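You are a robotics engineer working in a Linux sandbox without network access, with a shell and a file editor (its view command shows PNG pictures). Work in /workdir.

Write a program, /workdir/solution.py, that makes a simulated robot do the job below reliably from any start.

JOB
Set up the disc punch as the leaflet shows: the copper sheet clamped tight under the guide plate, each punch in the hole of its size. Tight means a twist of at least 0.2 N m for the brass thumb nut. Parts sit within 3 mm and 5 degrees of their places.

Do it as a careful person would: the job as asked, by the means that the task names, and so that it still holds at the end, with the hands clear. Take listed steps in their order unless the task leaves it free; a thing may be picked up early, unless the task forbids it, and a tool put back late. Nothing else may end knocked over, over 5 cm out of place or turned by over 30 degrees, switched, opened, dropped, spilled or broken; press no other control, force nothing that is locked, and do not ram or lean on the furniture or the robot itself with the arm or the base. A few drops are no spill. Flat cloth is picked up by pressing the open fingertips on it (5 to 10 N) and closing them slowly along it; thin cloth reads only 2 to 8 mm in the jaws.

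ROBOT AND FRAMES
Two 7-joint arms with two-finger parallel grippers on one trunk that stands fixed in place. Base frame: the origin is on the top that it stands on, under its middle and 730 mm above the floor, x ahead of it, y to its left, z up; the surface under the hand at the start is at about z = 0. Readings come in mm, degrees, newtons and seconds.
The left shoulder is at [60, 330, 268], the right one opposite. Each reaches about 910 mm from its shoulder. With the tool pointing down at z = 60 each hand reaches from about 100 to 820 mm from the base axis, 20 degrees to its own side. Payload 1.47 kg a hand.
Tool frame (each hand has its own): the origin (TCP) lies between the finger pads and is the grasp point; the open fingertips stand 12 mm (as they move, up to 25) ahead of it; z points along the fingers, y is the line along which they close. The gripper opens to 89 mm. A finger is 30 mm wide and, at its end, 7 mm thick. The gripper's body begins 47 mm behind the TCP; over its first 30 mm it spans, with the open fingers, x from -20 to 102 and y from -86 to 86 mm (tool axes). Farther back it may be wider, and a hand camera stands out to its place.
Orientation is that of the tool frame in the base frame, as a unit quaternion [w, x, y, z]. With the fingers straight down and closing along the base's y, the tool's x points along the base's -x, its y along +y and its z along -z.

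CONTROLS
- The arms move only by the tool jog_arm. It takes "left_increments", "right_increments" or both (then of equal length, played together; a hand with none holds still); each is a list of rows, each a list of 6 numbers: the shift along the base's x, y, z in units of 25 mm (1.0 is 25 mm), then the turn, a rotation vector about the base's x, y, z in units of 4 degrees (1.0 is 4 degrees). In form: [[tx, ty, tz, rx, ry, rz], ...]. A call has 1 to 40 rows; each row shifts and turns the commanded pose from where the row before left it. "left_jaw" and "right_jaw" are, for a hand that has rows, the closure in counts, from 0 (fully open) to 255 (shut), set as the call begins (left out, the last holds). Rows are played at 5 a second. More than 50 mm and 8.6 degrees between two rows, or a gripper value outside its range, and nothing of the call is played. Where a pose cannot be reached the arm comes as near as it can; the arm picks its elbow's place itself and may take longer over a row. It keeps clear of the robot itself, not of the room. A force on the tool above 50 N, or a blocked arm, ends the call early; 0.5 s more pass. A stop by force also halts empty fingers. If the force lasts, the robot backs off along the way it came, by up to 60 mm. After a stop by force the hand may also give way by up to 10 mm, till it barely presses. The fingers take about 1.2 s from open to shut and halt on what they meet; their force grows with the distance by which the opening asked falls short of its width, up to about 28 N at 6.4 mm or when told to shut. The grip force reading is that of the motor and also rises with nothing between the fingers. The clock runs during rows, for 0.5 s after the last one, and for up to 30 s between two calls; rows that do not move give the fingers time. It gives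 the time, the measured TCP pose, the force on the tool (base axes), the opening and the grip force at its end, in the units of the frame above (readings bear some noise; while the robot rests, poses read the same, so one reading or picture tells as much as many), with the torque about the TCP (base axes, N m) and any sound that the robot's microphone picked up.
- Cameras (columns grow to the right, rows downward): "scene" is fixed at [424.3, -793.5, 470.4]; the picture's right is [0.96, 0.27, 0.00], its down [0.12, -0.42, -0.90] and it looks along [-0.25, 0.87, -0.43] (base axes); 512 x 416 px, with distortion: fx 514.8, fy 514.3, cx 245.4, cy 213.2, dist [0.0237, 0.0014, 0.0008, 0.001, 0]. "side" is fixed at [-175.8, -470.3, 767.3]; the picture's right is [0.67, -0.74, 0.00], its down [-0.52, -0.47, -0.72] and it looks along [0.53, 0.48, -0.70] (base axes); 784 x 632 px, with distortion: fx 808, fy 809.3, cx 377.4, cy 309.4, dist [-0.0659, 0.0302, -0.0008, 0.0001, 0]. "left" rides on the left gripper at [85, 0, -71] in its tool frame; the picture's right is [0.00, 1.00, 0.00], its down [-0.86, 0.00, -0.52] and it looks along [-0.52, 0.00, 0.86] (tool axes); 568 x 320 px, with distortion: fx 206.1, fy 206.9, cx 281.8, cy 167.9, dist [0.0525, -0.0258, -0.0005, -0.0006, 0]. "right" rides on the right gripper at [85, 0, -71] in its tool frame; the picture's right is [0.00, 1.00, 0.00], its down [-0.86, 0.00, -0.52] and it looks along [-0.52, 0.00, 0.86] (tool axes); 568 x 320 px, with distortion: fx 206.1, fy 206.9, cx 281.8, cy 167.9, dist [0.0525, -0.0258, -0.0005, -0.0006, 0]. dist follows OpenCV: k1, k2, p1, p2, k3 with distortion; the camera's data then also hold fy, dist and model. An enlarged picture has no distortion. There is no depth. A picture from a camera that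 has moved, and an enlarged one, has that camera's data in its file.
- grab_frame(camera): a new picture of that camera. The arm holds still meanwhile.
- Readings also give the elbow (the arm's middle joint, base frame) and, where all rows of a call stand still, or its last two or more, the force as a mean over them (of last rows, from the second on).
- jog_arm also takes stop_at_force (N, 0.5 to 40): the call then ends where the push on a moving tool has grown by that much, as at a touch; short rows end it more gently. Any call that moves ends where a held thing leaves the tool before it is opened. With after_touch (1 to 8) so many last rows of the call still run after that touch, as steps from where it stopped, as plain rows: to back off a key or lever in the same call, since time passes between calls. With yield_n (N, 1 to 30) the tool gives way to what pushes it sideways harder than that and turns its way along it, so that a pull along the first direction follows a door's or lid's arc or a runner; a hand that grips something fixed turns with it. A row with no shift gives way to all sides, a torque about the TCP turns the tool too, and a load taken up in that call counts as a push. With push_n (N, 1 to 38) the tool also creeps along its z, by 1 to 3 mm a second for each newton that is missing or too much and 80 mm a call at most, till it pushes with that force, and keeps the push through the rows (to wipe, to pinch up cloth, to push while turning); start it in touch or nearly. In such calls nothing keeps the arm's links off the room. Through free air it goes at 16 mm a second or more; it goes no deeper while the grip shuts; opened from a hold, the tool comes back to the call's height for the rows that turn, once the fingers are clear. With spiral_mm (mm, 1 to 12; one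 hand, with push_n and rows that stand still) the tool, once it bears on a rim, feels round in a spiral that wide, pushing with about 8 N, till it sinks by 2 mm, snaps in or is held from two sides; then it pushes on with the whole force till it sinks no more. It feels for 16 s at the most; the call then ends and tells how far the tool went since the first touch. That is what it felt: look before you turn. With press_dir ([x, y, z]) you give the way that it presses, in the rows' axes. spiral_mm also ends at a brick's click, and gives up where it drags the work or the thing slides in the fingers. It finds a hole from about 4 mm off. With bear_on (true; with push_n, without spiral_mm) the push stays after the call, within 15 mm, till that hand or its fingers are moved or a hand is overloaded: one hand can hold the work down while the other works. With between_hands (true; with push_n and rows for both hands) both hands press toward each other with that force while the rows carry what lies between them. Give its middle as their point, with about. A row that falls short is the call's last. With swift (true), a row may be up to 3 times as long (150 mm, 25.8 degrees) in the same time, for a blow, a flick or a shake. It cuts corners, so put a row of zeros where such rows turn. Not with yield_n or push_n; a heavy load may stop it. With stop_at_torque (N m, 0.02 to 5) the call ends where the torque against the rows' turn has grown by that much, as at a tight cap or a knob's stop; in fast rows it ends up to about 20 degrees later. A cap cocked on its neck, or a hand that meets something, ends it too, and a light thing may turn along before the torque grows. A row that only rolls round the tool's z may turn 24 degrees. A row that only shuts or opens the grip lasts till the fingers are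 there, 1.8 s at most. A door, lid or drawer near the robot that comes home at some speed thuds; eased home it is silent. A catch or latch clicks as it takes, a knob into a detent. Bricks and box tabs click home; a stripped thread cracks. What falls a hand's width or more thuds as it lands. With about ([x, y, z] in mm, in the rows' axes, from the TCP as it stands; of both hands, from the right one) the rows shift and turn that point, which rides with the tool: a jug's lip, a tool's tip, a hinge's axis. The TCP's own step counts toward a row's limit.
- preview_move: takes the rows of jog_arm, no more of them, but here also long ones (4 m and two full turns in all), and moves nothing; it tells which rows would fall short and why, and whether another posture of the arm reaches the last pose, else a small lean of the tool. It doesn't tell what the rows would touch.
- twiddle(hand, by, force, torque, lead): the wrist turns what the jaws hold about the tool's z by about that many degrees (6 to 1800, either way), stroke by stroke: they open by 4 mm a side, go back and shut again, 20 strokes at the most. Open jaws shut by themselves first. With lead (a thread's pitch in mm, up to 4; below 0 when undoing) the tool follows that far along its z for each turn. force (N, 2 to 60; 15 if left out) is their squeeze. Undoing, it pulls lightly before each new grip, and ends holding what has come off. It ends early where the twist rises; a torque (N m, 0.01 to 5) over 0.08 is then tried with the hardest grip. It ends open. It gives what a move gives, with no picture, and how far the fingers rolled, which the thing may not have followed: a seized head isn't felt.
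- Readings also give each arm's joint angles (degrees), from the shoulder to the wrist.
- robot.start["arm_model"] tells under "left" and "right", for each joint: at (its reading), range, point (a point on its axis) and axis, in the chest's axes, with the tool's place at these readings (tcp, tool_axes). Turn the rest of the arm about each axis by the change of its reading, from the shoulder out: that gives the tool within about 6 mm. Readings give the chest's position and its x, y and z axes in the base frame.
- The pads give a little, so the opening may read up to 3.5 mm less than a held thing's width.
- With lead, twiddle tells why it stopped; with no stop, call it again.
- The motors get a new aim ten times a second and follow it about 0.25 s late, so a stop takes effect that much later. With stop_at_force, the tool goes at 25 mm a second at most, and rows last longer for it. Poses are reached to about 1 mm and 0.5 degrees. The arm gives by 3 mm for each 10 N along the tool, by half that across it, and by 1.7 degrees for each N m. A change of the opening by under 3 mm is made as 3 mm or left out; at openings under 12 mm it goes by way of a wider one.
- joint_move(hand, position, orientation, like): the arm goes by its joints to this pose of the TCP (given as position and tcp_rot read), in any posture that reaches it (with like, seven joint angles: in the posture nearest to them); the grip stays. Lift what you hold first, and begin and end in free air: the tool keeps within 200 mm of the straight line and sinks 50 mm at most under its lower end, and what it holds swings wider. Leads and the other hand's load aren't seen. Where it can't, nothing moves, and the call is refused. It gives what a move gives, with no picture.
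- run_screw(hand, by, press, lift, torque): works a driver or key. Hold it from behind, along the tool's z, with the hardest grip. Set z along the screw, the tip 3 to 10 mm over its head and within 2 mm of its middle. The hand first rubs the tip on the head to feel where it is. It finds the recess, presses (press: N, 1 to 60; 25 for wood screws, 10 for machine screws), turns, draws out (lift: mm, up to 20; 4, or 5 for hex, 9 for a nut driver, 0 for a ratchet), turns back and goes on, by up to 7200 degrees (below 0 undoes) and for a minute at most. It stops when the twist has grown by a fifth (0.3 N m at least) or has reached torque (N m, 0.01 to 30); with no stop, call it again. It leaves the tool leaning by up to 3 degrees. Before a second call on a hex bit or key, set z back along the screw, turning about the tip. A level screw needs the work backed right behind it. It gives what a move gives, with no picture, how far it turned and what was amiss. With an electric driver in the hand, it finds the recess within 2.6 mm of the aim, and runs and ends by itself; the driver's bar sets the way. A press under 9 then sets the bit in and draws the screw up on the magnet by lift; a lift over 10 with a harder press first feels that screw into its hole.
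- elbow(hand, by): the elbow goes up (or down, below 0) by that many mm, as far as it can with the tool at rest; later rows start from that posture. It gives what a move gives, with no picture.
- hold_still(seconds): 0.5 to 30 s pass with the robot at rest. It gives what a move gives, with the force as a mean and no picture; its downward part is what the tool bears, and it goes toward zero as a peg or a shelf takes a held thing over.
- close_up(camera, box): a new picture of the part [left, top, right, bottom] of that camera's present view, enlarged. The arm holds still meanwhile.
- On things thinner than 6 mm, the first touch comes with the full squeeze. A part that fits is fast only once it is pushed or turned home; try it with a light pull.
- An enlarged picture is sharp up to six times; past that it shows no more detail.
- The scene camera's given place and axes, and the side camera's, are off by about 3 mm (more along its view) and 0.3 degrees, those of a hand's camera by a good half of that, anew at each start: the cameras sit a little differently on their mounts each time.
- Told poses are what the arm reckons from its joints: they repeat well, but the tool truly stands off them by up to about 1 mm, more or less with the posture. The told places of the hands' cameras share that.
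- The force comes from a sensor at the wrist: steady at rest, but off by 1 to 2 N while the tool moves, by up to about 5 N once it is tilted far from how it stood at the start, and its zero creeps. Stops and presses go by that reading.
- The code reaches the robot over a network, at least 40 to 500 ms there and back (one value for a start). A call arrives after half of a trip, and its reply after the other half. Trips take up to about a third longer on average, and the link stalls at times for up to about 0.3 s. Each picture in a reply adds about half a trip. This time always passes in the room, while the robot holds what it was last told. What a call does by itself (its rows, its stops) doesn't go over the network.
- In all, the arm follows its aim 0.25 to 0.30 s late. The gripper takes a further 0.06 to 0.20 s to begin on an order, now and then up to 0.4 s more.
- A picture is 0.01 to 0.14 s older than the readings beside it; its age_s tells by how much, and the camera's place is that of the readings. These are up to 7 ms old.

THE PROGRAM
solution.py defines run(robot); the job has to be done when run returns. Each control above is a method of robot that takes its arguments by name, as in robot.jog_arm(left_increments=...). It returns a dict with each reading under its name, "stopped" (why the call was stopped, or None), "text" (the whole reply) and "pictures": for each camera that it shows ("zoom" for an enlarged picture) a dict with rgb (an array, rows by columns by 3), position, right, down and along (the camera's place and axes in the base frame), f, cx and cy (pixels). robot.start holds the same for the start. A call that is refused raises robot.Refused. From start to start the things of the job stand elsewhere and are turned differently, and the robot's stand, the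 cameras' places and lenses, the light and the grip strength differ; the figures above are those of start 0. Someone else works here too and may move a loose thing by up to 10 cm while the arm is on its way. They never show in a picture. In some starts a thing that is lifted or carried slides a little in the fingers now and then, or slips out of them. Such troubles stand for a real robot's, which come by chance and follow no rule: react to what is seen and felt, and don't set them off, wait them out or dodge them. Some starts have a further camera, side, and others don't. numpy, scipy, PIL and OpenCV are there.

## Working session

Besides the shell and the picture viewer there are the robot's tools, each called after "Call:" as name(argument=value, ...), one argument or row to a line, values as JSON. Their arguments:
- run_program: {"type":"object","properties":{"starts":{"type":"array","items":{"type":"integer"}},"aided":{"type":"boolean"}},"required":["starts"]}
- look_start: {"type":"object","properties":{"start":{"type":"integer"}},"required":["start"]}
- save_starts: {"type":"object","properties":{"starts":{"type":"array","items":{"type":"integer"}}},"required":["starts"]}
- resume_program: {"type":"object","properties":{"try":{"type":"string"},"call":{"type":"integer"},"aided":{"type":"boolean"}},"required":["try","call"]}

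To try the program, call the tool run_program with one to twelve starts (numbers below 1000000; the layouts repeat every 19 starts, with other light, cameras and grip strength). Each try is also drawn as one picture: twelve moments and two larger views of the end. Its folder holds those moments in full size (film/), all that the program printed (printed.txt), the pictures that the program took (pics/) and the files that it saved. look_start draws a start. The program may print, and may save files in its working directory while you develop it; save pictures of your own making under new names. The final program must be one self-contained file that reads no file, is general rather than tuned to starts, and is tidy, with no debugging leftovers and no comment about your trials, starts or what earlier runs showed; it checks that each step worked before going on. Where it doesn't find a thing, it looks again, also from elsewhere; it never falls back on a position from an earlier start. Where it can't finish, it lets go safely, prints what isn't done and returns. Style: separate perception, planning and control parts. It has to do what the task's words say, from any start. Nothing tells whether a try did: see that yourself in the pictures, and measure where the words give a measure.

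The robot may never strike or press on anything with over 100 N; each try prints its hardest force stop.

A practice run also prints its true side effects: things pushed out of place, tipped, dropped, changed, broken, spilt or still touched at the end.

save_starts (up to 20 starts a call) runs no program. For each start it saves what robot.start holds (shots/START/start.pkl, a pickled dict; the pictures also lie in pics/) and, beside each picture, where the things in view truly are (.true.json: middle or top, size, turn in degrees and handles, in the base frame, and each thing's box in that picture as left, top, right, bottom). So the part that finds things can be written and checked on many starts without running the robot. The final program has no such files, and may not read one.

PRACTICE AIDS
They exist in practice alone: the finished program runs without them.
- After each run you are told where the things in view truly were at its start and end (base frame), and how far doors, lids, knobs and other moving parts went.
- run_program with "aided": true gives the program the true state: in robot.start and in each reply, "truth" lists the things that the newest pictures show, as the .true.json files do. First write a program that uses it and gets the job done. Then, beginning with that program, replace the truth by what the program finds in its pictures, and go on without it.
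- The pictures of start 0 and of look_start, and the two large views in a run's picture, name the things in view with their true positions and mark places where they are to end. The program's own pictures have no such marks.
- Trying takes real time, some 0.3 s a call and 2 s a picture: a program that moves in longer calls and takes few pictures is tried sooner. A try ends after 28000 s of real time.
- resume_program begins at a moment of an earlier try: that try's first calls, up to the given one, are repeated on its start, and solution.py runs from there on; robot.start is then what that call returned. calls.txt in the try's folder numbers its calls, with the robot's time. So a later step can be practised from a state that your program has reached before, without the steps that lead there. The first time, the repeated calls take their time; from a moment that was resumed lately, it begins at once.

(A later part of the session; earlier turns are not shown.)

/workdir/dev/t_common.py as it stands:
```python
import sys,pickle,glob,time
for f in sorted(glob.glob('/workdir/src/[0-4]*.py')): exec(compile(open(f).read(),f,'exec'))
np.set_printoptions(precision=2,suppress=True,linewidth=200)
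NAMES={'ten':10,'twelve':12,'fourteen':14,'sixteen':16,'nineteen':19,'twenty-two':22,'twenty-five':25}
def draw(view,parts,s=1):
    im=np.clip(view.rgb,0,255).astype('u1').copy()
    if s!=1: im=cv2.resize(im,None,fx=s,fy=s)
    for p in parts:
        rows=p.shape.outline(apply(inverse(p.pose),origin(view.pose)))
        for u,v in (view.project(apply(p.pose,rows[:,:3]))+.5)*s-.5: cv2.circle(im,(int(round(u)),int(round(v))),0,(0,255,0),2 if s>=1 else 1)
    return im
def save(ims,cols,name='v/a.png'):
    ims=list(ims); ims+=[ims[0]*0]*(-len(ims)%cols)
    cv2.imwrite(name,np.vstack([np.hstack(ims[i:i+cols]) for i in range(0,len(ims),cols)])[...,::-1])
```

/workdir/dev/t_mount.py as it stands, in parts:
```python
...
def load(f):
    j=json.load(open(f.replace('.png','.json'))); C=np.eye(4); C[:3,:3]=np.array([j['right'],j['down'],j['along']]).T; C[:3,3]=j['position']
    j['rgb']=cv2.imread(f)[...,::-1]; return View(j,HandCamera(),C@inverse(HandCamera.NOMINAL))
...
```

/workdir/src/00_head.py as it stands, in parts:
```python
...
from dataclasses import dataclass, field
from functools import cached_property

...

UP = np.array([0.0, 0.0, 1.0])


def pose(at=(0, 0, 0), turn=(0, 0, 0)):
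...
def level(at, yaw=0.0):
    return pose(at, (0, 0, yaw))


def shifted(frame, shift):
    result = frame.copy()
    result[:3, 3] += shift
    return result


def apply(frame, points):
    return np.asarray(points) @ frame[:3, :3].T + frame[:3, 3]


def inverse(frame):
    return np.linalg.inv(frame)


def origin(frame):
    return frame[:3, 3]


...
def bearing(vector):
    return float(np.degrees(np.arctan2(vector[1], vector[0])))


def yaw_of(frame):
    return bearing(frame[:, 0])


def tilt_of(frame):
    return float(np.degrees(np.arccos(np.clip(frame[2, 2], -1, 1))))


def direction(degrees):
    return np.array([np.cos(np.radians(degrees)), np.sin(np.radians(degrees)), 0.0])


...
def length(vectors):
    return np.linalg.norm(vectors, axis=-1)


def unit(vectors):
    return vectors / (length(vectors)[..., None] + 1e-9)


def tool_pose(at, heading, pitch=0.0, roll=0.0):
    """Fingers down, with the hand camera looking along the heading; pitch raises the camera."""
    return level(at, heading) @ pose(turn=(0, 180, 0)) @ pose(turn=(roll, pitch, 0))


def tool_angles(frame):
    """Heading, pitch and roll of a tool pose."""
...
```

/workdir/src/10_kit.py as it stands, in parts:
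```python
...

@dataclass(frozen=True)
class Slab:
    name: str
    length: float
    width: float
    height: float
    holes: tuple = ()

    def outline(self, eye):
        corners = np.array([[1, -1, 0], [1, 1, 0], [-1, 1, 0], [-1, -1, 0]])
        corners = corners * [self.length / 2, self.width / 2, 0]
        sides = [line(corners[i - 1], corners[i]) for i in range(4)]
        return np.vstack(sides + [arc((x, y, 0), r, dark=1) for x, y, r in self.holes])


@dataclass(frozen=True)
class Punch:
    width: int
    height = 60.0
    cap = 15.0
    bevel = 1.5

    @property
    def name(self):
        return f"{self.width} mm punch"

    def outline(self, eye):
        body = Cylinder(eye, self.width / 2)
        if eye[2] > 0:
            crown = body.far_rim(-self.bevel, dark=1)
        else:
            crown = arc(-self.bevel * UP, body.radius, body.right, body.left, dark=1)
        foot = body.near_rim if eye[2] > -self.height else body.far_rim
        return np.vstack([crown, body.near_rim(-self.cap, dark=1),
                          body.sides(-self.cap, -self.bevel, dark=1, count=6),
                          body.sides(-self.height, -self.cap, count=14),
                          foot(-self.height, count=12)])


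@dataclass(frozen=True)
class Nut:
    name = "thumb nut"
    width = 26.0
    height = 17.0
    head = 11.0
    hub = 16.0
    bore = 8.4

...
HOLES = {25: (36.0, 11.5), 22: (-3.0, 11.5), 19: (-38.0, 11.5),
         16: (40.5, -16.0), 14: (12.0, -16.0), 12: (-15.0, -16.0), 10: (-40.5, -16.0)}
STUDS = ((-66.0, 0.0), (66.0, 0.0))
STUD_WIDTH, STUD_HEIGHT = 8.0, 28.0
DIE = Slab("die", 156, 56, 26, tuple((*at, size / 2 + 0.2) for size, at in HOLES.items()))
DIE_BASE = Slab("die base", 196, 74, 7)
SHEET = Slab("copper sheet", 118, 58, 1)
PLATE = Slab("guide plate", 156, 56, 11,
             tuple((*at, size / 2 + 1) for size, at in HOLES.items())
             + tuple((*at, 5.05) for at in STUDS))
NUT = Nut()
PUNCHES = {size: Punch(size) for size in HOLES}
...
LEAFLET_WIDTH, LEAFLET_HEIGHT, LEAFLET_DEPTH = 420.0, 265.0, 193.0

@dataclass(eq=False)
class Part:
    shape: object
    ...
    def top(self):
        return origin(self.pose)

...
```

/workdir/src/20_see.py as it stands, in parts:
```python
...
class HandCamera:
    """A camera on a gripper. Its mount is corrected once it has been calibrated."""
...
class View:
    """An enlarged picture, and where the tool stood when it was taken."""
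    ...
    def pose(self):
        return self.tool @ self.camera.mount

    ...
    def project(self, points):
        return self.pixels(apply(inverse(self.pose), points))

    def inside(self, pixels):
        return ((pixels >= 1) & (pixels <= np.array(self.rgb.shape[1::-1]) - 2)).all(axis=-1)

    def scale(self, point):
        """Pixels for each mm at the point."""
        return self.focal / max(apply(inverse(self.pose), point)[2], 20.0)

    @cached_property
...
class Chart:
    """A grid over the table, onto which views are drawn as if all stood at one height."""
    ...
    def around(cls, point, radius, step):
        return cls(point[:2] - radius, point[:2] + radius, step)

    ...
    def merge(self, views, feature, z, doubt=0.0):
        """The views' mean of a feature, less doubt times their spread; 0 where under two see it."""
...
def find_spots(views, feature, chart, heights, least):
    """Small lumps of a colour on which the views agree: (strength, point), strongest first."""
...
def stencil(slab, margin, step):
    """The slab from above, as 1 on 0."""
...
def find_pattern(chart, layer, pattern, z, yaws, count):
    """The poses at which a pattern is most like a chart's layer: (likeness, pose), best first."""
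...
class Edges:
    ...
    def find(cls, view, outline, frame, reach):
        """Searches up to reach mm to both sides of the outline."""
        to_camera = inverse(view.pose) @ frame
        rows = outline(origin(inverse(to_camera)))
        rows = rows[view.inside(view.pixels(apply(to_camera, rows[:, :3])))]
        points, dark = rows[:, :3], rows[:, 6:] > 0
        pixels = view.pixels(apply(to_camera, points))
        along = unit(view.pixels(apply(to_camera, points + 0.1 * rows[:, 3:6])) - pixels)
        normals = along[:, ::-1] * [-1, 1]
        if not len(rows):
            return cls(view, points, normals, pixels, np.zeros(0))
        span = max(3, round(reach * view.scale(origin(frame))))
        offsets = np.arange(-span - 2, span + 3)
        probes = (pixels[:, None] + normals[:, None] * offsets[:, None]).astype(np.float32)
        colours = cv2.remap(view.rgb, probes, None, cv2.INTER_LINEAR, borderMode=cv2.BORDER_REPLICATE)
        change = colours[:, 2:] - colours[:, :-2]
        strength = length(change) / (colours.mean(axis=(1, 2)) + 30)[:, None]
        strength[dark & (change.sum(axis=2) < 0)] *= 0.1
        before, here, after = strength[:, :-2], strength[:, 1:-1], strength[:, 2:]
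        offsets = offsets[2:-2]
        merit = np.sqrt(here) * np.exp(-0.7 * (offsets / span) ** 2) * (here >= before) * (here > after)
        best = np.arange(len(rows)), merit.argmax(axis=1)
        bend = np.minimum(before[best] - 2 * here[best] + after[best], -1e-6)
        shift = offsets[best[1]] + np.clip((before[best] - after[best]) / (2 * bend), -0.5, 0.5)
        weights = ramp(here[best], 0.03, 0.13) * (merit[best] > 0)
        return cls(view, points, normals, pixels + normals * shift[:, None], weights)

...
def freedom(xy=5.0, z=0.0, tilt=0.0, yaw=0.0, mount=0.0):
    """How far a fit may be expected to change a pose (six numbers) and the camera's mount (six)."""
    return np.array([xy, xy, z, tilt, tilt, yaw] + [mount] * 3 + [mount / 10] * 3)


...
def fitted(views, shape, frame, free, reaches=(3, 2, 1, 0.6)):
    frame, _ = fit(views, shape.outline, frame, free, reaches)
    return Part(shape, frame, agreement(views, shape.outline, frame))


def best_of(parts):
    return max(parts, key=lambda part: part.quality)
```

View /workdir/v/a.png

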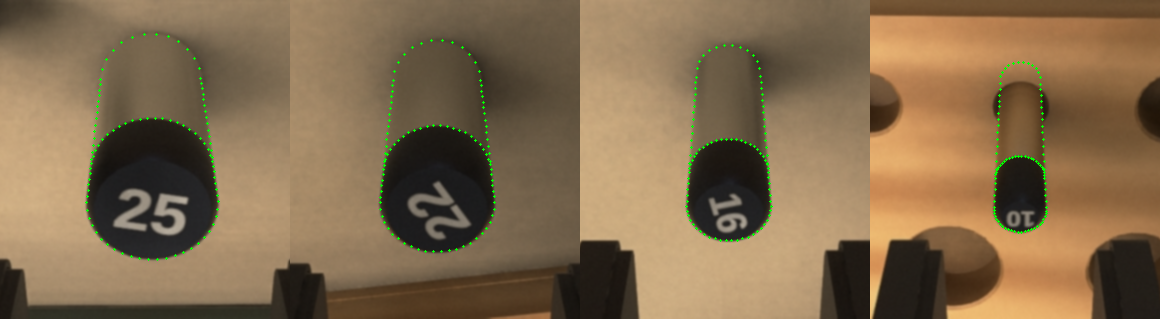

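```bash
cd /workdir; sed -i 's/    cap = 15.0/    cap = 14.0/; s/    bevel = 1.5/    bevel = 1.8/' src/10_kit.py
cat > src/30_find.py <<'E'
TABLE = Chart((-20, -520), (640, 340), 2.5)
WIDE_REACH = (6, 4, 3, 2, 1, 0.6)


def find_die(views):
    """The die has the guide plate's holes, but a dark base shows at both of its ends."""
    matches = find_pattern(TABLE, TABLE.merge(views, "pale", DIE.height),
                           stencil(DIE, 0, TABLE.step), DIE.height, range(0, 360, 5), 2)

    def base_shows(frame):
        ends = apply(frame, [(-90, 0, 0), (90, 0, 0)])
        return np.mean([Chart.around(end, 6, 2).merge(views, "black", DIE_BASE.height).mean()
                        for end in ends])

    frames = [frame for likeness, frame in matches if likeness > 0.65 and base_shows(frame) > 0.25]
    if not frames:
        return None
    return fitted(views, DIE, max(frames, key=base_shows), freedom(yaw=3), WIDE_REACH)


def find_leaflet(views, die):
    """The pose of the middle of the leaflet's foot, which stands behind the die."""
    expected = apply(die.pose, (0, 110, 0))
    chart = Chart.around(expected, np.array([90, 340]), 2.0)
    card = stencil(Slab("leaflet", LEAFLET_WIDTH, 40, 0), 20, chart.step)[:16]
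    yaws = yaw_of(die.pose) + np.arange(-12, 12.1, 1.0)
    likeness, frame = find_pattern(chart, chart.merge(views, "pale", 0), card, 0, yaws, 1)[0]
    return frame @ pose((0, 5, 0)) if likeness > 0.4 else None


def find_slab(views, shape, heights, known):
    """The sheet or the guide plate, roughly, or None."""
    feature, margin, turn = ("copper", 10, 180) if shape is SHEET else ("pale", 0, 360)
    pattern = stencil(shape, margin, TABLE.step)
    matches = [Part(shape, frame, likeness) for z in heights for likeness, frame in
               find_pattern(TABLE, TABLE.merge(views, feature, z), pattern, z, range(0, turn, 5), 2)]
    return sorted((match for match in matches if match.quality > 0.5 and not known(match)),
                  key=lambda match: -match.quality)[:3]


def standing_punch(views, spot):
    starts = (fitted(views, shape, level((*spot[:2], 62)), freedom(z=3), (4, 3, 2, 1))
              for shape in PUNCHES.values())
    return best_of(starts)


E
cat > dev/t_survey.py <<'E'
exec(open('dev/t_common.py').read())
for f in sorted(glob.glob('runs/014_*/log.pkl')):
    log=pickle.load(open(f,'rb')); cams={'left':HandCamera(),'right':HandCamera()}
    views=[View(p,cams[h],T) for h,T,p,_ in log]
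    truth={(t['name'],tuple(t['centre'])):t for l in log for t in l[3]}
    t0=time.time(); die=find_die(views)
    for h,c in cams.items():
        vs=[v for v in views if v.camera is c]
        d,e=fit(vs,DIE.outline,die.pose,freedom(xy=.01,mount=2),(6,4,3,2,1)); c.mount=c.mount@e
    lf=find_leaflet(views,die)
    print('==',f[9:16],die.top,'leaflet',apply(lf,(0,96.5,0)),round(yaw_of(lf)),[(t['centre'],t['yaw']) for t in truth.values() if t['name']=='punch leaflet'])
    for feat,key,hs in (('black','millimetre',[54,58]),('brass','nut',[14])):
        out=[];false=[]; T=[t for t in truth.values() if key in t['name']]
        for s,p in find_spots(views,feat,TABLE,hs,0.15):
            l=apply(inverse(lf),p)
            if l[1]>0 and abs(l[0])<225: continue
            P=standing_punch(views,p) if feat=='black' else fitted(views,NUT,level((*p[:2],17)),freedom(),(5,3,2,1))
            t=min(T,key=lambda t:length(p[:2]-t['centre'][:2])); e=length(P.top[:2]-t['centre'][:2])
            if e<8: out.append(f"{NAMES.get(t['name'].split()[0],'n')}>{P.shape.width}:{s:.2f} q{P.quality:.2f} e{e:.0f} z{P.top[2]:.0f}")
            else: false.append(f"q{P.quality:.2f}/{s:.2f}({p[0]:.0f},{p[1]:.0f},{P.top[2]:.0f})")
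        print(len(out),'/',len(T),', '.join(out),'\n    false',len(false),' '.join(sorted(false)[::-1][:4]),round(time.time()-t0,1))
E
python dev/t_survey.py | sed 's/array//g; s/0\././g'
```

```text
== start11 [267.45 -5.25  26.  ] leaflet [482.95 -49.63   .  ] -90 [([482.0, -48.0, 133.0], -9.0)]
7 / 7 19>19:.60 q.71 e1 z60, 22>22:.60 q.67 e2 z58, 25>16:.57 q.32 e4 z61, 14>14:.55 q.69 e3 z63, 12>12:.42 q.66 e2 z64, 16>16:.35 q.72 e3 z60, 10>10:.34 q.69 e3 z63 
    false 35 q.38/.38(282,-85,56) q.38/.27(280,-50,61) q.37/.31(38,-510,61) q.32/.27(272,145,61) 8.7
2 / 2 n>26.0:.74 q.63 e2 z17, n>26.0:.33 q.59 e2 z17 
    false 10 q.25/.17(118,-318,17) q.23/.29(75,272,17) q.20/.30(102,290,17) q.20/.16(282,-115,17) 9.0
== start13 [ 265.81 -147.69   26.  ] leaflet [ 481.28 -144.15    .  ] -89 [([482.0, -148.0, 133.0], -9.0)]
7 / 7 19>19:.65 q.86 e2 z60, 22>22:.64 q.79 e2 z61, 16>16:.59 q.81 e3 z60, 14>14:.59 q.70 e3 z64, 12>12:.47 q.77 e3 z65, 25>25:.47 q.65 e3 z59, 10>10:.41 q.73 e3 z65 
    false 35 q.37/.25(278,-140,59) q.35/.37(282,-178,57) q.30/.21(270,235,62) q.30/.19(252,-182,55) 8.6
2 / 2 n>26.0:.63 q.69 e3 z17, n>26.0:.57 q.33 e7 z17 
    false 12 q.27/.27(210,250,17) q.26/.27(22,290,17) q.23/.32(392,250,17) q.23/.27(502,340,17) 9.0
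== start14 [417.65 -48.87  26.  ] leaflet [575.46  41.22   .  ] -89 [([572.0, 42.0, 133.0], -89.0)]
6 / 7 19>19:.68 q.71 e1 z61, 22>22:.68 q.71 e1 z60, 16>16:.54 q.71 e1 z60, 14>14:.49 q.64 e1 z66, 12>12:.39 q.67 e1 z67, 10>10:.29 q.70 e1 z67 
    false 53 q.40/.31(422,-85,46) q.39/.63(288,-185,60) q.36/.24(-20,312,62) q.35/.31(440,-520,63) 11.8
2 / 2 n>26.0:.50 q.60 e1 z17, n>26.0:.41 q.61 e1 z17 
    false 19 q.25/.26(115,312,17) q.23/.30(402,20,17) q.22/.24(72,272,17) q.22/.24(115,340,17) 12.3
== start16 [ 417.34 -101.75   26.  ] leaflet [ 634.85 -102.07    .  ] -90 [([632.0, -98.0, 133.0], -9.0)]
7 / 7 22>22:.71 q.64 e4 z60, 25>25:.68 q.73 e4 z59, 16>16:.59 q.67 e3 z60, 19>19:.52 q.76 e3 z64, 14>14:.51 q.69 e3 z68, 12>12:.43 q.69 e3 z68, 10>10:.34 q.65 e4 z68 
    false 52 q.37/.36(180,-500,62) q.37/.29(422,-98,54) q.33/.24(545,340,62) q.32/.18(388,-88,63) 11.8
2 / 2 n>26.0:.56 q.59 e4 z17, n>26.0:.46 q.57 e3 z17 
    false 25 q.30/.27(102,288,17) q.27/.29(548,302,17) q.25/.27(568,310,17) q.25/.27(115,310,17) 12.4
== start2/ [317.72 -48.3   26.  ] leaflet [535.22 -48.06   .  ] -90 [([532.0, -48.0, 133.0], -9.0)]
7 / 7 22>22:.66 q.76 e0 z60, 19>19:.65 q.65 e1 z60, 14>14:.53 q.64 e1 z65, 25>16:.47 q.43 e5 z60, 12>12:.45 q.70 e1 z65, 16>16:.43 q.77 e0 z60, 10>10:.33 q.66 e1 z65 
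    false 34 q.42/.30(352,-520,62) q.38/.37(330,-82,57) q.34/.27(328,-48,63) q.33/.22(378,75,61) 8.3
2 / 2 n>26.0:.71 q.66 e0 z17, n>26.0:.51 q.58 e1 z17 
    false 10 q.28/.29(102,292,17) q.26/.29(75,275,17) q.23/.15(335,-112,17) q.22/.23(118,-315,17) 8.6
== start4/ [317.76 -52.69  26.  ] leaflet [532.55 -37.93   .  ] -91 [([531.0, -32.0, 133.0], -91.0)]
7 / 7 22>22:.66 q.64 e4 z60, 25>25:.63 q.71 e4 z58, 16>16:.60 q.79 e4 z59, 14>14:.58 q.75 e4 z65, 19>19:.57 q.75 e4 z60, 12>12:.50 q.74 e5 z65, 10>10:.40 q.73 e4 z64 
    false 35 q.40/.40(330,-88,57) q.39/.28(280,138,59) q.37/.27(350,-520,61) q.34/.28(328,-50,64) 8.1
2 / 2 n>26.0:.70 q.62 e4 z17, n>26.0:.58 q.61 e4 z17 
    false 7 q.28/.26(265,340,17) q.22/.25(25,-290,17) q.19/.31(25,285,17) q.19/.26(48,270,17) 8.3
== start6/ [ 367.01 -146.89   26.  ] leaflet [ 574.16 -231.91    .  ] -89 [([572.0, -231.0, 133.0], -89.0)]
7 / 7 25>25:.63 q.69 e2 z60, 22>22:.61 q.70 e2 z59, 19>19:.56 q.74 e2 z61, 16>16:.56 q.77 e2 z60, 14>14:.53 q.67 e2 z65, 12>12:.41 q.71 e2 z64, 10>10:.32 q.63 e2 z66 
    false 37 q.40/.31(508,312,59) q.35/.35(365,42,57) q.35/.29(375,-140,56) q.35/.23(375,-108,61) 8.9
2 / 2 n>26.0:.57 q.57 e2 z17, n>26.0:.35 q.61 e2 z17 
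    false 30 q.33/.16(312,252,17) q.29/.28(100,290,17) q.27/.28(498,258,17) q.27/.19(20,290,17) 9.6
== start8/ [315.58 -48.46  26.  ] leaflet [516.06 -63.9    .  ] -87 [([516.0, -64.0, 133.0], -86.0)]
7 / 7 22>22:.69 q.77 e3 z60, 25>25:.66 q.62 e0 z60, 19>19:.62 q.83 e3 z59, 16>16:.57 q.77 e3 z60, 14>14:.52 q.71 e3 z65, 12>12:.42 q.72 e3 z64, 10>10:.33 q.67 e2 z66 
    false 33 q.42/.30(348,-520,62) q.39/.32(80,-508,61) q.37/.38(328,-85,58) q.36/.35(342,-482,62) 8.2
2 / 2 n>26.0:.74 q.61 e3 z17, n>26.0:.74 q.68 e2 z17 
    false 19 q.26/.28(102,292,17) q.26/.27(72,275,17) q.22/.29(22,292,17) q.19/.27(52,275,17) 8.7
```

```bash
cd /workdir; python - <<'E'
s=open('src/20_see.py').read()
s=s.replace('''    def scale(self, point):
        """Pixels for each mm at the point."""
        return self.focal / max(apply(inverse(self.pose), point)[2], 20.0)
''','''    def shows(self, point):
        return self.inside(self.project(point))

    def scale(self, point):
        """Pixels for each mm at the point."""
        return self.focal / max(apply(inverse(self.pose), point)[2], 20.0)

    def colours(self, pixels):
        return cv2.remap(self.rgb, pixels.astype(np.float32), None, cv2.INTER_LINEAR,
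                         borderMode=cv2.BORDER_REPLICATE)

    def trace(self, outline, frame):
        """The rows of an outline that fall in the picture, their pixels and their normals."""
        to_camera = inverse(self.pose) @ frame
        rows = outline(origin(inverse(to_camera)))
        rows = rows[self.inside(self.pixels(apply(to_camera, rows[:, :3])))]
        pixels = self.pixels(apply(to_camera, rows[:, :3]))
        along = unit(self.pixels(apply(to_camera, rows[:, :3] + 0.1 * rows[:, 3:6])) - pixels)
        return rows, pixels, along[:, ::-1] * [-1, 1]
''')
a=s.index("        to_camera = inverse(view.pose) @ frame\n        rows = outline(origin(inverse(to_camera)))\n        rows = rows[view.inside")
b=s.index("        if not len(rows):")
s=s[:a]+"        rows, pixels, normals = view.trace(outline, frame)\n        points, dark = rows[:, :3], rows[:, 6:] > 0\n"+s[b:]
a=s.index("        probes = (pixels[:, None]"); b=s.index("        change = colours")
s=s[:a]+"        colours = view.colours(pixels[:, None] + normals[:, None] * offsets[:, None])\n"+s[b:]
s=s.replace('''def best_of(parts):''','''def lattice(radii, step):
    """Shifts on a grid that reaches so far along x, y and z."""
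    axes = (step * np.arange(-round(radius / step), round(radius / step) + 1) for radius in radii)
    return np.array(list(itertools.product(*axes)))


def searched(views, shape, frame, radii, step):
    """The shape at that shift from a pose at which its outline has the most contrast."""
    shifts = lattice(radii, step)
    scores, count = np.zeros(len(shifts)), 0
    for view in views:
        rows, pixels, normals = view.trace(shape.outline, frame)
        if not len(rows):
            continue
        moves = view.project(origin(frame) + shifts) - view.project(origin(frame))
        across = normals * max(1.0, 0.8 * step * view.scale(origin(frame)))
        outer, inner = (view.colours(moves[:, None] + (pixels + side * across)) for side in (1, -1))
        change = outer - inner
        contrast = np.where(rows[:, 6] > 0, change @ ONES, np.abs(change) @ ONES)
        contrast /= (outer + inner) @ ONES + 120
        scores += np.clip(contrast, 0, np.where(rows[:, 6] > 0, 0.2, 0.1)).sum(axis=1)
        count += len(rows)
    return Part(shape, shifted(frame, shifts[scores.argmax()]), scores.max() / max(count, 60))


def best_of(parts):''')
open('src/20_see.py','w').write(s)
s=open('src/00_head.py').read()
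s=s.replace("UP = np.array([0.0, 0.0, 1.0])\n","UP = np.array([0.0, 0.0, 1.0])\nONES = np.ones(3, np.float32)\n").replace("from functools import cached_property","from functools import cache, cached_property")
open('src/00_head.py','w').write(s)
s=open('src/10_kit.py').read()
s=s.replace('''@dataclass(eq=False)
class Part:''','''@dataclass
class Solid:
    """A box or a cylinder, given by the pose of its middle and its half sizes."""

    pose: np.ndarray
    half: tuple
    round: bool = False

    def distance(self, points):
        local = np.abs((points - origin(self.pose)) @ self.pose[:3, :3])
        if self.round:
            local[..., 0], local[..., 1] = length(local[..., :2]), 0
        excess = local - self.half
        return length(np.maximum(excess, 0)) + np.minimum(excess.max(axis=-1), 0)


@dataclass(eq=False)
class Part:''')
s=s.rstrip()+'''

    @property
    def solid(self):
        shape, slab = self.shape, isinstance(self.shape, Slab)
        size = np.array([shape.length if slab else shape.width, shape.width, shape.height])
        return Solid(shifted(self.pose, self.middle - self.top), size / 2, round=not slab)

    @property
    def bottom(self):
        """The height of the lowest point."""
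        solid, rise = self.solid, np.abs(self.pose[2, :3])
        if solid.round:
            rise = np.array([length(rise[:2]), 0, rise[2]])
        return self.middle[2] - rise @ solid.half


def symmetries(shape):
    """The turns about its axis that leave a shape as it is."""
    if shape is PLATE:
        return (0,)
    return (0, 180) if shape is SHEET else range(0, 360, 15)


'''
open('src/10_kit.py','w').write(s)
E
cat > src/40_plan.py <<'E'
# ======================================================================================
# Planning
# ======================================================================================

SHOULDERS = {"left": np.array([60.0, 330.0, 268.0]), "right": np.array([60.0, -330.0, 268.0])}
SIDES = {"left": 1, "right": -1}
UPPER_ARM, FOREARM, WRIST_OFFSET, TOOL_LENGTH = 298.0, 351.0, 76.0, 247.0
FINGER_HALF_WIDTH, FULL_OPENING = 15.0, 88.8
PICK_HOVER, PLACE_HOVER = 55.0, 30.0
RELEASE_PLAY = 5.0


@dataclass
class Scene:
    """What is known of the table."""

    die: Part
    leaflet: np.ndarray
    holders: dict = field(default_factory=dict)
    loose: list = field(default_factory=list)
    fitted: list = field(default_factory=list)

    def surroundings(self):
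        lean = np.degrees(np.arctan2(LEAFLET_DEPTH, LEAFLET_HEIGHT))
        slope = np.hypot(LEAFLET_DEPTH, LEAFLET_HEIGHT)
        leaflet = self.leaflet @ pose(turn=(-lean, 0, 0)) @ pose((0, 100, slope / 2))
        wall = apply(self.leaflet, (0, LEAFLET_DEPTH, 0))[0]
        solids = [Solid(leaflet, (LEAFLET_WIDTH / 2 + 5, 103, slope / 2)),
                  Solid(pose((wall + 500, 0, 0)), (500, 2000, 2000)),
                  Solid(pose(), (50, 50, 120), round=True)]
        for shoulder in SHOULDERS.values():
            foot = pose(shoulder * [1, 1, 0])
            solids += [Solid(foot, (48, 48, 330), round=True), Solid(foot, (64, 64, 12), round=True)]
        return solids

    def things(self, without=None):
        base = Part(DIE_BASE, shifted(self.die.pose, (DIE_BASE.height - DIE.height) * UP))
        parts = [self.die, base, *self.holders.values(), *self.loose, *self.fitted]
        stud = np.array([STUD_WIDTH, STUD_WIDTH, STUD_HEIGHT]) / 2
        return ([part.solid for part in parts if part is not without]
                + [Solid(self.die.pose @ pose((*at, stud[2])), stud, round=True) for at in STUDS])

    def obstacles(self, without=None):
        return self.surroundings() + self.things(without)


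@dataclass
class Load:
    """A part in the fingers, with its pose in the tool's frame."""

    shape: object
    grip: np.ndarray

    @classmethod
    def taken(cls, part, tool):
        """Closing fingers centre a part and square it to their pads."""
        grip = inverse(tool) @ part.pose
        square = pose(origin(grip) * [1, 0, 1], (0, bearing(grip[[2, 0], 2]), 0))
        if isinstance(part.shape, Slab):
            square = square @ level((0, 0, 0), 90 * round(yaw_of(inverse(square) @ grip) / 90))
        return cls(part.shape, square)

    def at(self, tool):
        return Part(self.shape, tool @ self.grip)

    @property
    def points(self):
        solid = self.at(np.eye(4)).solid
        return apply(solid.pose, block(*zip(-solid.half, solid.half), spacing=8))


def finger_reach(opening):
    """How far the fingertips stand ahead of the TCP."""
    return np.interp(opening, [0, 8, 23, 33, 47, 61, 75, 89],
                     [24.2, 25.0, 25.3, 24.7, 23.3, 20.9, 17.3, 12.3])


def block(*ranges, spacing):
    """Points on the faces of a box."""
    axes = [np.linspace(low, high, int(np.ceil((high - low) / spacing)) + 1) for low, high in ranges]
    points = np.stack(np.meshgrid(*axes), axis=-1).reshape(-1, 3)
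    return points[((points == points[0]) | (points == points[-1])).any(axis=1)]


@cache
def gripper_points(opening):
    """Points on the gripper in the tool's frame, each with the room that it should be given."""
    tip, gap = finger_reach(opening), opening / 2
    pieces = [(block((-15, 15), (gap, gap + 7), (tip - 40, tip), spacing=5), 0),            # finger
              (block((-8, 8), (gap + 7, gap + 15), (tip - 40, tip - 12), spacing=5), 0),    # its rib
              (block((-18, 18), (gap, gap + 42), (-77, tip - 45), spacing=14), 5),          # links
              (block((-38, 38), (0, 60), (-150, -52), spacing=25), 8),                      # body
              (block((68, 112), (0, 18), (-108, -60), spacing=12), 7),                      # camera
              (block((-62, 80), (0, 25), (-155, -102), spacing=28), 10)]                    # its mount
    half = np.vstack([np.c_[points, np.full(len(points), room)] for points, room in pieces])
    return np.vstack([half, half * [1, -1, 1, 1]])


class Posture:
    """How an arm stands, with its elbow up, when the tool is at a pose."""

    def __init__(self, hand, tool):
        shoulder, axis = SHOULDERS[hand], tool[:3, 2]
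        self.flange = origin(tool) - TOOL_LENGTH * axis
        self.elbow = shoulder + UPPER_ARM * UP
        for _ in range(4):
            back = self.elbow - self.flange
            offset = unit(back - (back @ axis) * axis)
            self.wrist = self.flange + WRIST_OFFSET * offset
            out = self.wrist - shoulder
            self.stretch = length(out)
            cosine = (UPPER_ARM ** 2 + self.stretch ** 2 - FOREARM ** 2) / (2 * UPPER_ARM * self.stretch)
            rise = np.arctan2(out[2], length(out[:2])) + np.arccos(np.clip(cosine, -1, 1))
            self.elbow = shoulder + UPPER_ARM * (np.cos(rise) * direction(bearing(out)) + np.sin(rise) * UP)
        self.twist = bearing(-offset @ tool[:3, :2])
        forearm = self.wrist - self.elbow
        self.bend = bearing((forearm @ axis, -forearm @ offset))

    @property
    def possible(self):
        return 88 < self.stretch < 635 and abs(self.twist) < 162 and self.bend > 15

    @property
    def strain(self):
        return ((self.twist / 130) ** 4 + max(0, self.stretch - 450) / 100
                + max(0, 150 - self.stretch) / 40)

    @property
    def points(self):
        """The wrist and the forearm as balls."""
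        centres = [self.flange, *np.linspace(self.wrist, (self.wrist + self.elbow) / 2, 3)]
        return np.c_[centres, np.full(4, 62.0)]


def clearance(solids, tool, opening, load=None):
    """The least distance between the gripper, with what it holds, and the solids."""
    local = gripper_points(round(opening))
    if load:
        local = np.vstack([local, np.pad(load.points, ((0, 0), (0, 1)))])
    points, middle = apply(tool, local[:, :3]), apply(tool, (20, 0, -45))
    near = [solid for solid in solids if solid.distance(middle) < 190]
    return min(((solid.distance(points) - local[:, 3]).min() for solid in near), default=40.0)


def arm_is_clear(scene, posture):
    leaflet, wall = scene.surroundings()[:2]
    centres, radii = posture.points[:, :3], posture.points[:, 3]
    return (np.minimum.reduce([leaflet.distance(centres), wall.distance(centres), centres[:, 2] - 65])
            > radii).all()


def above(tool, rise):
    """The pose that lies higher by rise; beyond the first 25 mm a leaning tool also draws back."""
    return shifted(tool, rise * UP - np.clip(rise - 25, 0, 90) * tool[:3, 2] * [1, 1, 0])


def awkwardness(scene, solids, hand, tool, opening):
    """A cost for working at a pose; infinite where the arm can't be there."""
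    postures = Posture(hand, tool), Posture(hand, above(tool, PICK_HOVER))
    if not all(posture.possible and arm_is_clear(scene, posture) for posture in postures):
        return np.inf
    local = gripper_points(round(opening))
    body = local[local[:, 3] > 0]
    if (apply(tool, body[:, :3])[:, 2] < body[:, 3]).any():
        return np.inf
    room = clearance(solids, tool, opening)
    return postures[0].strain + 8 / (1 + min(room, 20)) if room > 0.5 else np.inf


def arm_coordinates(hand, tool):
    """Reach and swing about the shoulder, height, the heading relative to the swing, pitch, roll."""
    offset = origin(tool) - SHOULDERS[hand]
    heading, pitch, roll = tool_angles(tool)
    swing = bearing(offset)
    return np.array([length(offset[:2]), swing, tool[2, 3], (heading - swing) % 360, pitch, roll])


def arm_pose(hand, reach, swing, height, turn=180.0, pitch=0.0, roll=0.0):
    at = SHOULDERS[hand] * [1, 1, 0] + reach * direction(swing) + height * UP
    return tool_pose(at, swing + turn, pitch, roll)


def sweep(hand, start, end, tuck=0.0):
    """Poses between two sets of arm coordinates. The wrist never passes its stop on the way."""
    change = np.abs(np.array(end) - start)
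    way = length([change[0], np.radians(change[1]) * max(start[0], end[0]), change[2]])
    count = int(max(way + tuck, 3 * change[3:].max()) / 22) + 2
    rows = np.linspace(start, end, count)
    bulge = min(max(0, 260 - (start[0] + end[0]) / 2), way / 3) - tuck
    rows[:, 0] += bulge * np.sin(np.linspace(0, np.pi, count))
    return [arm_pose(hand, *row) for row in rows]


def plan_route(scene, hand, start, goal, opening, load):
    """The lowest clear way from one pose to another, or None."""
    solids = scene.obstacles()
    lowest = max(min(start[2, 3], goal[2, 3]), 0 if load else 135)
    for tuck, height in itertools.product((0, 90), lowest + np.array([0, 15, 30, 50, 80, 130, 220])):
        ends = [above(tool, max(0, height - tool[2, 3])) for tool in (start, goal)]
        poses = sweep(hand, *(arm_coordinates(hand, tool) for tool in ends), tuck)
        postures = [Posture(hand, tool) for tool in poses]
        if (np.abs(np.diff([posture.twist for posture in postures])) > 90).any():
            continue
        if all(arm_is_clear(scene, posture) and clearance(solids, tool, opening, load) > 9
               for tool, posture in zip(poses[1:-1], postures[1:-1])):
            return poses + [goal]
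    return None


def grip_pose(point, low, width, heading, pitch, aside=0.0):
    """The pose with the pads on the vertical through a point and their lowest corner at height low."""
    tool, tip = tool_pose((0, 0, 0), heading, pitch), finger_reach(width)
    corner = -FINGER_HALF_WIDTH * np.sign(pitch)
    contact = apply(tool, (corner * min(1, abs(pitch) / 55) + aside, 0, tip))
    return shifted(tool, (*(np.array(point[:2]) - contact[:2]), low - apply(tool, (corner, 0, tip))[2]))


def grasps(part, pitch):
    """Ways to take a part, as (cost, tool poses that all hold it alike)."""
    shape = part.shape
    if isinstance(shape, Slab):
        bites = (9.3,) if shape is PLATE else (4.5, 1.0)
        for bite, heading in itertools.product(bites, (90, -90)):
            if bite <= max(part.top[2], 1.0):
                yield 5 / bite, [part.pose @ grip_pose((0, 0), -bite, shape.width, heading, pitch)]
    elif 8 < tilt_of(part.pose) < 172:
        point = apply(part.pose, -(NUT.head / 2 if shape is NUT else 18) * UP)
        low = max(point[2] - (9 if tilt_of(part.pose) > 45 else 4), part.bottom + 0.5)
        for heading in bearing(part.pose[:, 2]) + np.array([0, 180]):
            yield 0, [grip_pose(point, low, shape.width, heading, pitch)]
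    else:
        if shape is NUT:
            styles = [(0, part.bottom + (4.5 if tilt_of(part.pose) < 90 and abs(pitch) < 20 else 2), 0)]
        else:
            top = part.bottom + shape.height
            styles = [(24 / bite + abs(aside) / 10, top - bite, aside)
                      for bite in (20, 12) for aside in ((0, -6, 6) if shape.width < 18 else (0,))]
        for cost, low, aside in styles:
            yield cost, [grip_pose(part.top, low, shape.width, heading, pitch, aside)
                         for heading in range(0, 360, 15)]


def placements(scene, hand, load, target, spins, without=None):
    """The tool poses that put a load at a pose turned by one of the spins: (cost, pose), best first."""
    solids, found = scene.obstacles(without), []
    for spin in spins:
        tool = level(origin(target), spin) @ shifted(target, -origin(target)) @ inverse(load.grip)
        if tool[2, 2] < -0.45:
            found.append((awkwardness(scene, solids, hand, tool, load.shape.width + RELEASE_PLAY), tool))
    return sorted((item for item in found if item[0] < np.inf), key=lambda item: item[0])


def free_spots(scene, hand, without=None):
    """Places on the table with much room about them, best first."""
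    spots = np.array([(x, y, 8.0) for x in range(170, 431, 20) for y in range(-330, 191, 20)])
    room = np.min([solid.distance(spots) for solid in scene.obstacles(without)], axis=0)
    reach = length((spots - SHOULDERS[hand])[:, :2])
    order = np.argsort(np.abs(reach - 370) / 12 - np.minimum(room, 105))
    kept = []
    for index in order[(reach[order] > 240) & (reach[order] < 560)]:
        if all(length(spots[index] - spot) > 50 for spot, _ in kept):
            kept.append((spots[index], room[index]))
    return kept[:5]


def set_downs(scene, hand, load, lying, without=None):
    """Tool poses that leave a load on a free spot, upright or else on its side."""
    shape = load.shape
    for spot, room in free_spots(scene, hand, without):
        if room < length(load.at(np.eye(4)).solid.half) + 3:
            continue
        if not lying:
            targets = [(level((*spot[:2], shape.height)), range(0, 360, 15))]
        else:
            # Its top points sideways and outwards, from where the tool can lean over it.
            swing = bearing(spot - SHOULDERS[hand])
            targets = [(level((*spot[:2], shape.width / 2), swing + turn + 90 - side)
                        @ pose(turn=(0, side, 0)) @ pose(shape.height / 2 * UP), (0,))
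                       for turn in (70, -70, 90, -90) for side in (90, -90)]
        for target, spins in targets:
            yield from (tool for _, tool in placements(scene, hand, load, target, spins, without)[:3])


def onward_cost(scene, hand, part, tool, seat):
    """What it takes to bring a part to its seat once it is held like this."""
    load = Load.taken(part, tool)
    if tilt_of(part.pose) < 45 or not isinstance(part.shape, Punch):
        direct = placements(scene, hand, load, seat, symmetries(part.shape), part)
        if direct:
            return direct[0][0]
    lean = abs(bearing((-load.grip[2, 2], load.grip[0, 2])))
    if lean < 58 and next(set_downs(scene, hand, load, False, part), None) is not None:
        return 12 + lean / 10
    return 30 + abs(lean - 90) / 10 if lean < 148 else np.inf


def plan_picks(scene, part, seat):
    """(hand, tool pose, opening) for taking a part, best first."""
    solids = scene.obstacles(part)
    if tilt_of(part.pose) < 8 or isinstance(part.shape, Slab):
        tiers = (0,), (-15, 15, -25, 25), (-35, 40)
    else:
        tiers = ((0, -15, 15, -35, 30, 45, 55),)
    for pitches, play in itertools.product(tiers, (18, 6)):
        options = {hand: [] for hand in SHOULDERS}
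        for hand, pitch in itertools.product(SHOULDERS, pitches):
            for cost, tools in grasps(part, pitch):
                costs = np.array([awkwardness(scene, solids, hand, tool, part.shape.width + play)
                                  for tool in tools])
                if costs.min() < np.inf:
                    costs += cost + abs(pitch) / 10 + onward_cost(scene, hand, part, tools[0], seat)
                    options[hand] += [(costs[i], hand, tools[i]) for i in np.argsort(costs)[:4]]
        shortlist = [option for each in options.values()
                     for option in sorted(each, key=lambda option: option[0])[:5 * len(pitches)]]
        for cost, hand, tool in sorted(shortlist, key=lambda option: option[0]):
            if cost < np.inf:
                yield hand, tool, part.shape.width + play


def lookout(hand, x, y, height):
    """A pose high over the table with the camera over (x, y), looking to the hand's own side."""
    side = SIDES[hand]
    coordinates = arm_coordinates(hand, tool_pose((x, y + 85 * side, height), 90 * side))
    coordinates[0] = np.clip(coordinates[0], 250, 620)
    return arm_pose(hand, *coordinates)


def survey_stations(hand, attempt):
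    """Poses from which a hand sees its half of the table; each attempt has other ones."""
    first, last = (150, -170) if hand == "left" else (-380, 20)
    near, far, slide = ((250, 400, 0), (400, 190, 40), (330, 410, -40))[attempt % 3]
    rows = np.arange(first, last - SIDES[hand], -80 * SIDES[hand]) + slide * SIDES[hand]
    return [lookout(hand, x, y, 330) for x, y in zip(itertools.cycle((near, far)), rows)]


def inspection_stations(hand, point):
    """Three poses that show a point from well apart."""
    x, back = np.clip(point[0], 250, 340), -SIDES[hand]
    if abs(point[1] - SHOULDERS[hand][1]) < 220:
        x = 350
    return [lookout(hand, x + dx, point[1] + back * dy, 290)
            for dx, dy in ((-70, 40), (70, 40), (0, 190))]


E
cat > dev/t_plan.py <<'E'
exec(open('dev/t_common.py').read())
die=Part(DIE,level((318,-48,26),-90)); sc=Scene(die,level((435,-48,0),-90))
sc.fitted=[Part(PLATE,die.pose@pose((0,0,12)))]+[Part(NUT,die.pose@pose((*s,29))) for s in STUDS]
print(len(gripper_points(30)))
for hand,T in (('left',tool_pose((319.9,26.1,366.7),0)),('right',tool_pose((389.6,-329.8,300),180)),('right',tool_pose((172,-446,60),134)),('right',tool_pose((104,-183,60),253)),('right',tool_pose((120,-261,60),229,-25))):
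    p=Posture(hand,T); print(p.elbow,p.stretch.round(),round(p.twist),round(p.bend))
for d in HOLES:
    part=Part(PUNCHES[d],level((250,-200,60))); seat=die.pose@pose((*HOLES[d],61)); out=[]
    for c,tools in grasps(part,0):
        load=Load.taken(part,tools[0]); pl=placements(sc,'right',load,seat,symmetries(part.shape))
        out.append(f"{origin(load.grip).round()}:"+(f"h{tool_angles(pl[0][1])[0]:.0f} room {clearance(sc.obstacles(),pl[0][1],d+5):.1f}" if pl else '-'))
    t=time.time(); h,T,o=next(plan_picks(sc,part,seat)); print(d,out,h,origin(inverse(T)@part.pose).round(),round(time.time()-t,2))
    sc.fitted.append(Part(PUNCHES[d],seat))
E
python dev/t_plan.py
```

```text
1028
[ 44.57 348.04 565.05] 474.0 -131 98
[ -37.39 -330.06  549.64] 377.0 0 90
[-102.81 -161.37  452.02] 94.0 0 66
[ -12.52 -572.29  425.61] 87.0 0 70
[ -43.89 -449.5   520.45] 136.0 0 79
25 ['[0. 0. 5.]:h-105 room 14.4', '[ 0.  0. 13.]:h-135 room 20.4'] right [0. 0. 5.] 0.25
22 ['[0. 0. 5.]:h-90 room 15.0', '[ 0.  0. 13.]:h-90 room 15.0'] right [0. 0. 5.] 0.27
19 ['[0. 0. 5.]:h-90 room 12.0', '[ 0.  0. 13.]:h-90 room 12.3'] right [0. 0. 5.] 0.29
16 ['[0. 0. 5.]:h-165 room 2.4', '[-6.  0.  5.]:h0 room 6.9', '[6. 0. 5.]:h-165 room 7.8', '[ 0.  0. 13.]:h-165 room 2.4', '[-6.  0. 13.]:h0 room 6.9', '[ 6.  0. 13.]:h-165 room 7.8'] right [6. 0. 5.] 0.86
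14 ['[0. 0. 5.]:-', '[-6.  0.  5.]:h-30 room 1.6', '[6. 0. 5.]:h150 room 1.6', '[ 0.  0. 13.]:-', '[-6.  0. 13.]:h-30 room 1.6', '[ 6.  0. 13.]:h150 room 1.6'] right [6. 0. 5.] 1.12
12 ['[0. 0. 5.]:-', '[-6.  0.  5.]:h-45 room 2.8', '[6. 0. 5.]:h135 room 2.8', '[ 0.  0. 13.]:-', '[-6.  0. 13.]:h-45 room 2.8', '[ 6.  0. 13.]:h135 room 2.8'] right [-6.  0.  5.] 1.22
10 ['[0. 0. 5.]:-', '[-6.  0.  5.]:h-45 room 3.1', '[6. 0. 5.]:h135 room 3.1', '[ 0.  0. 13.]:-', '[-6.  0. 13.]:h-45 room 3.1', '[ 6.  0. 13.]:h135 room 3.1'] right [-6.  0.  5.] 1.27
```

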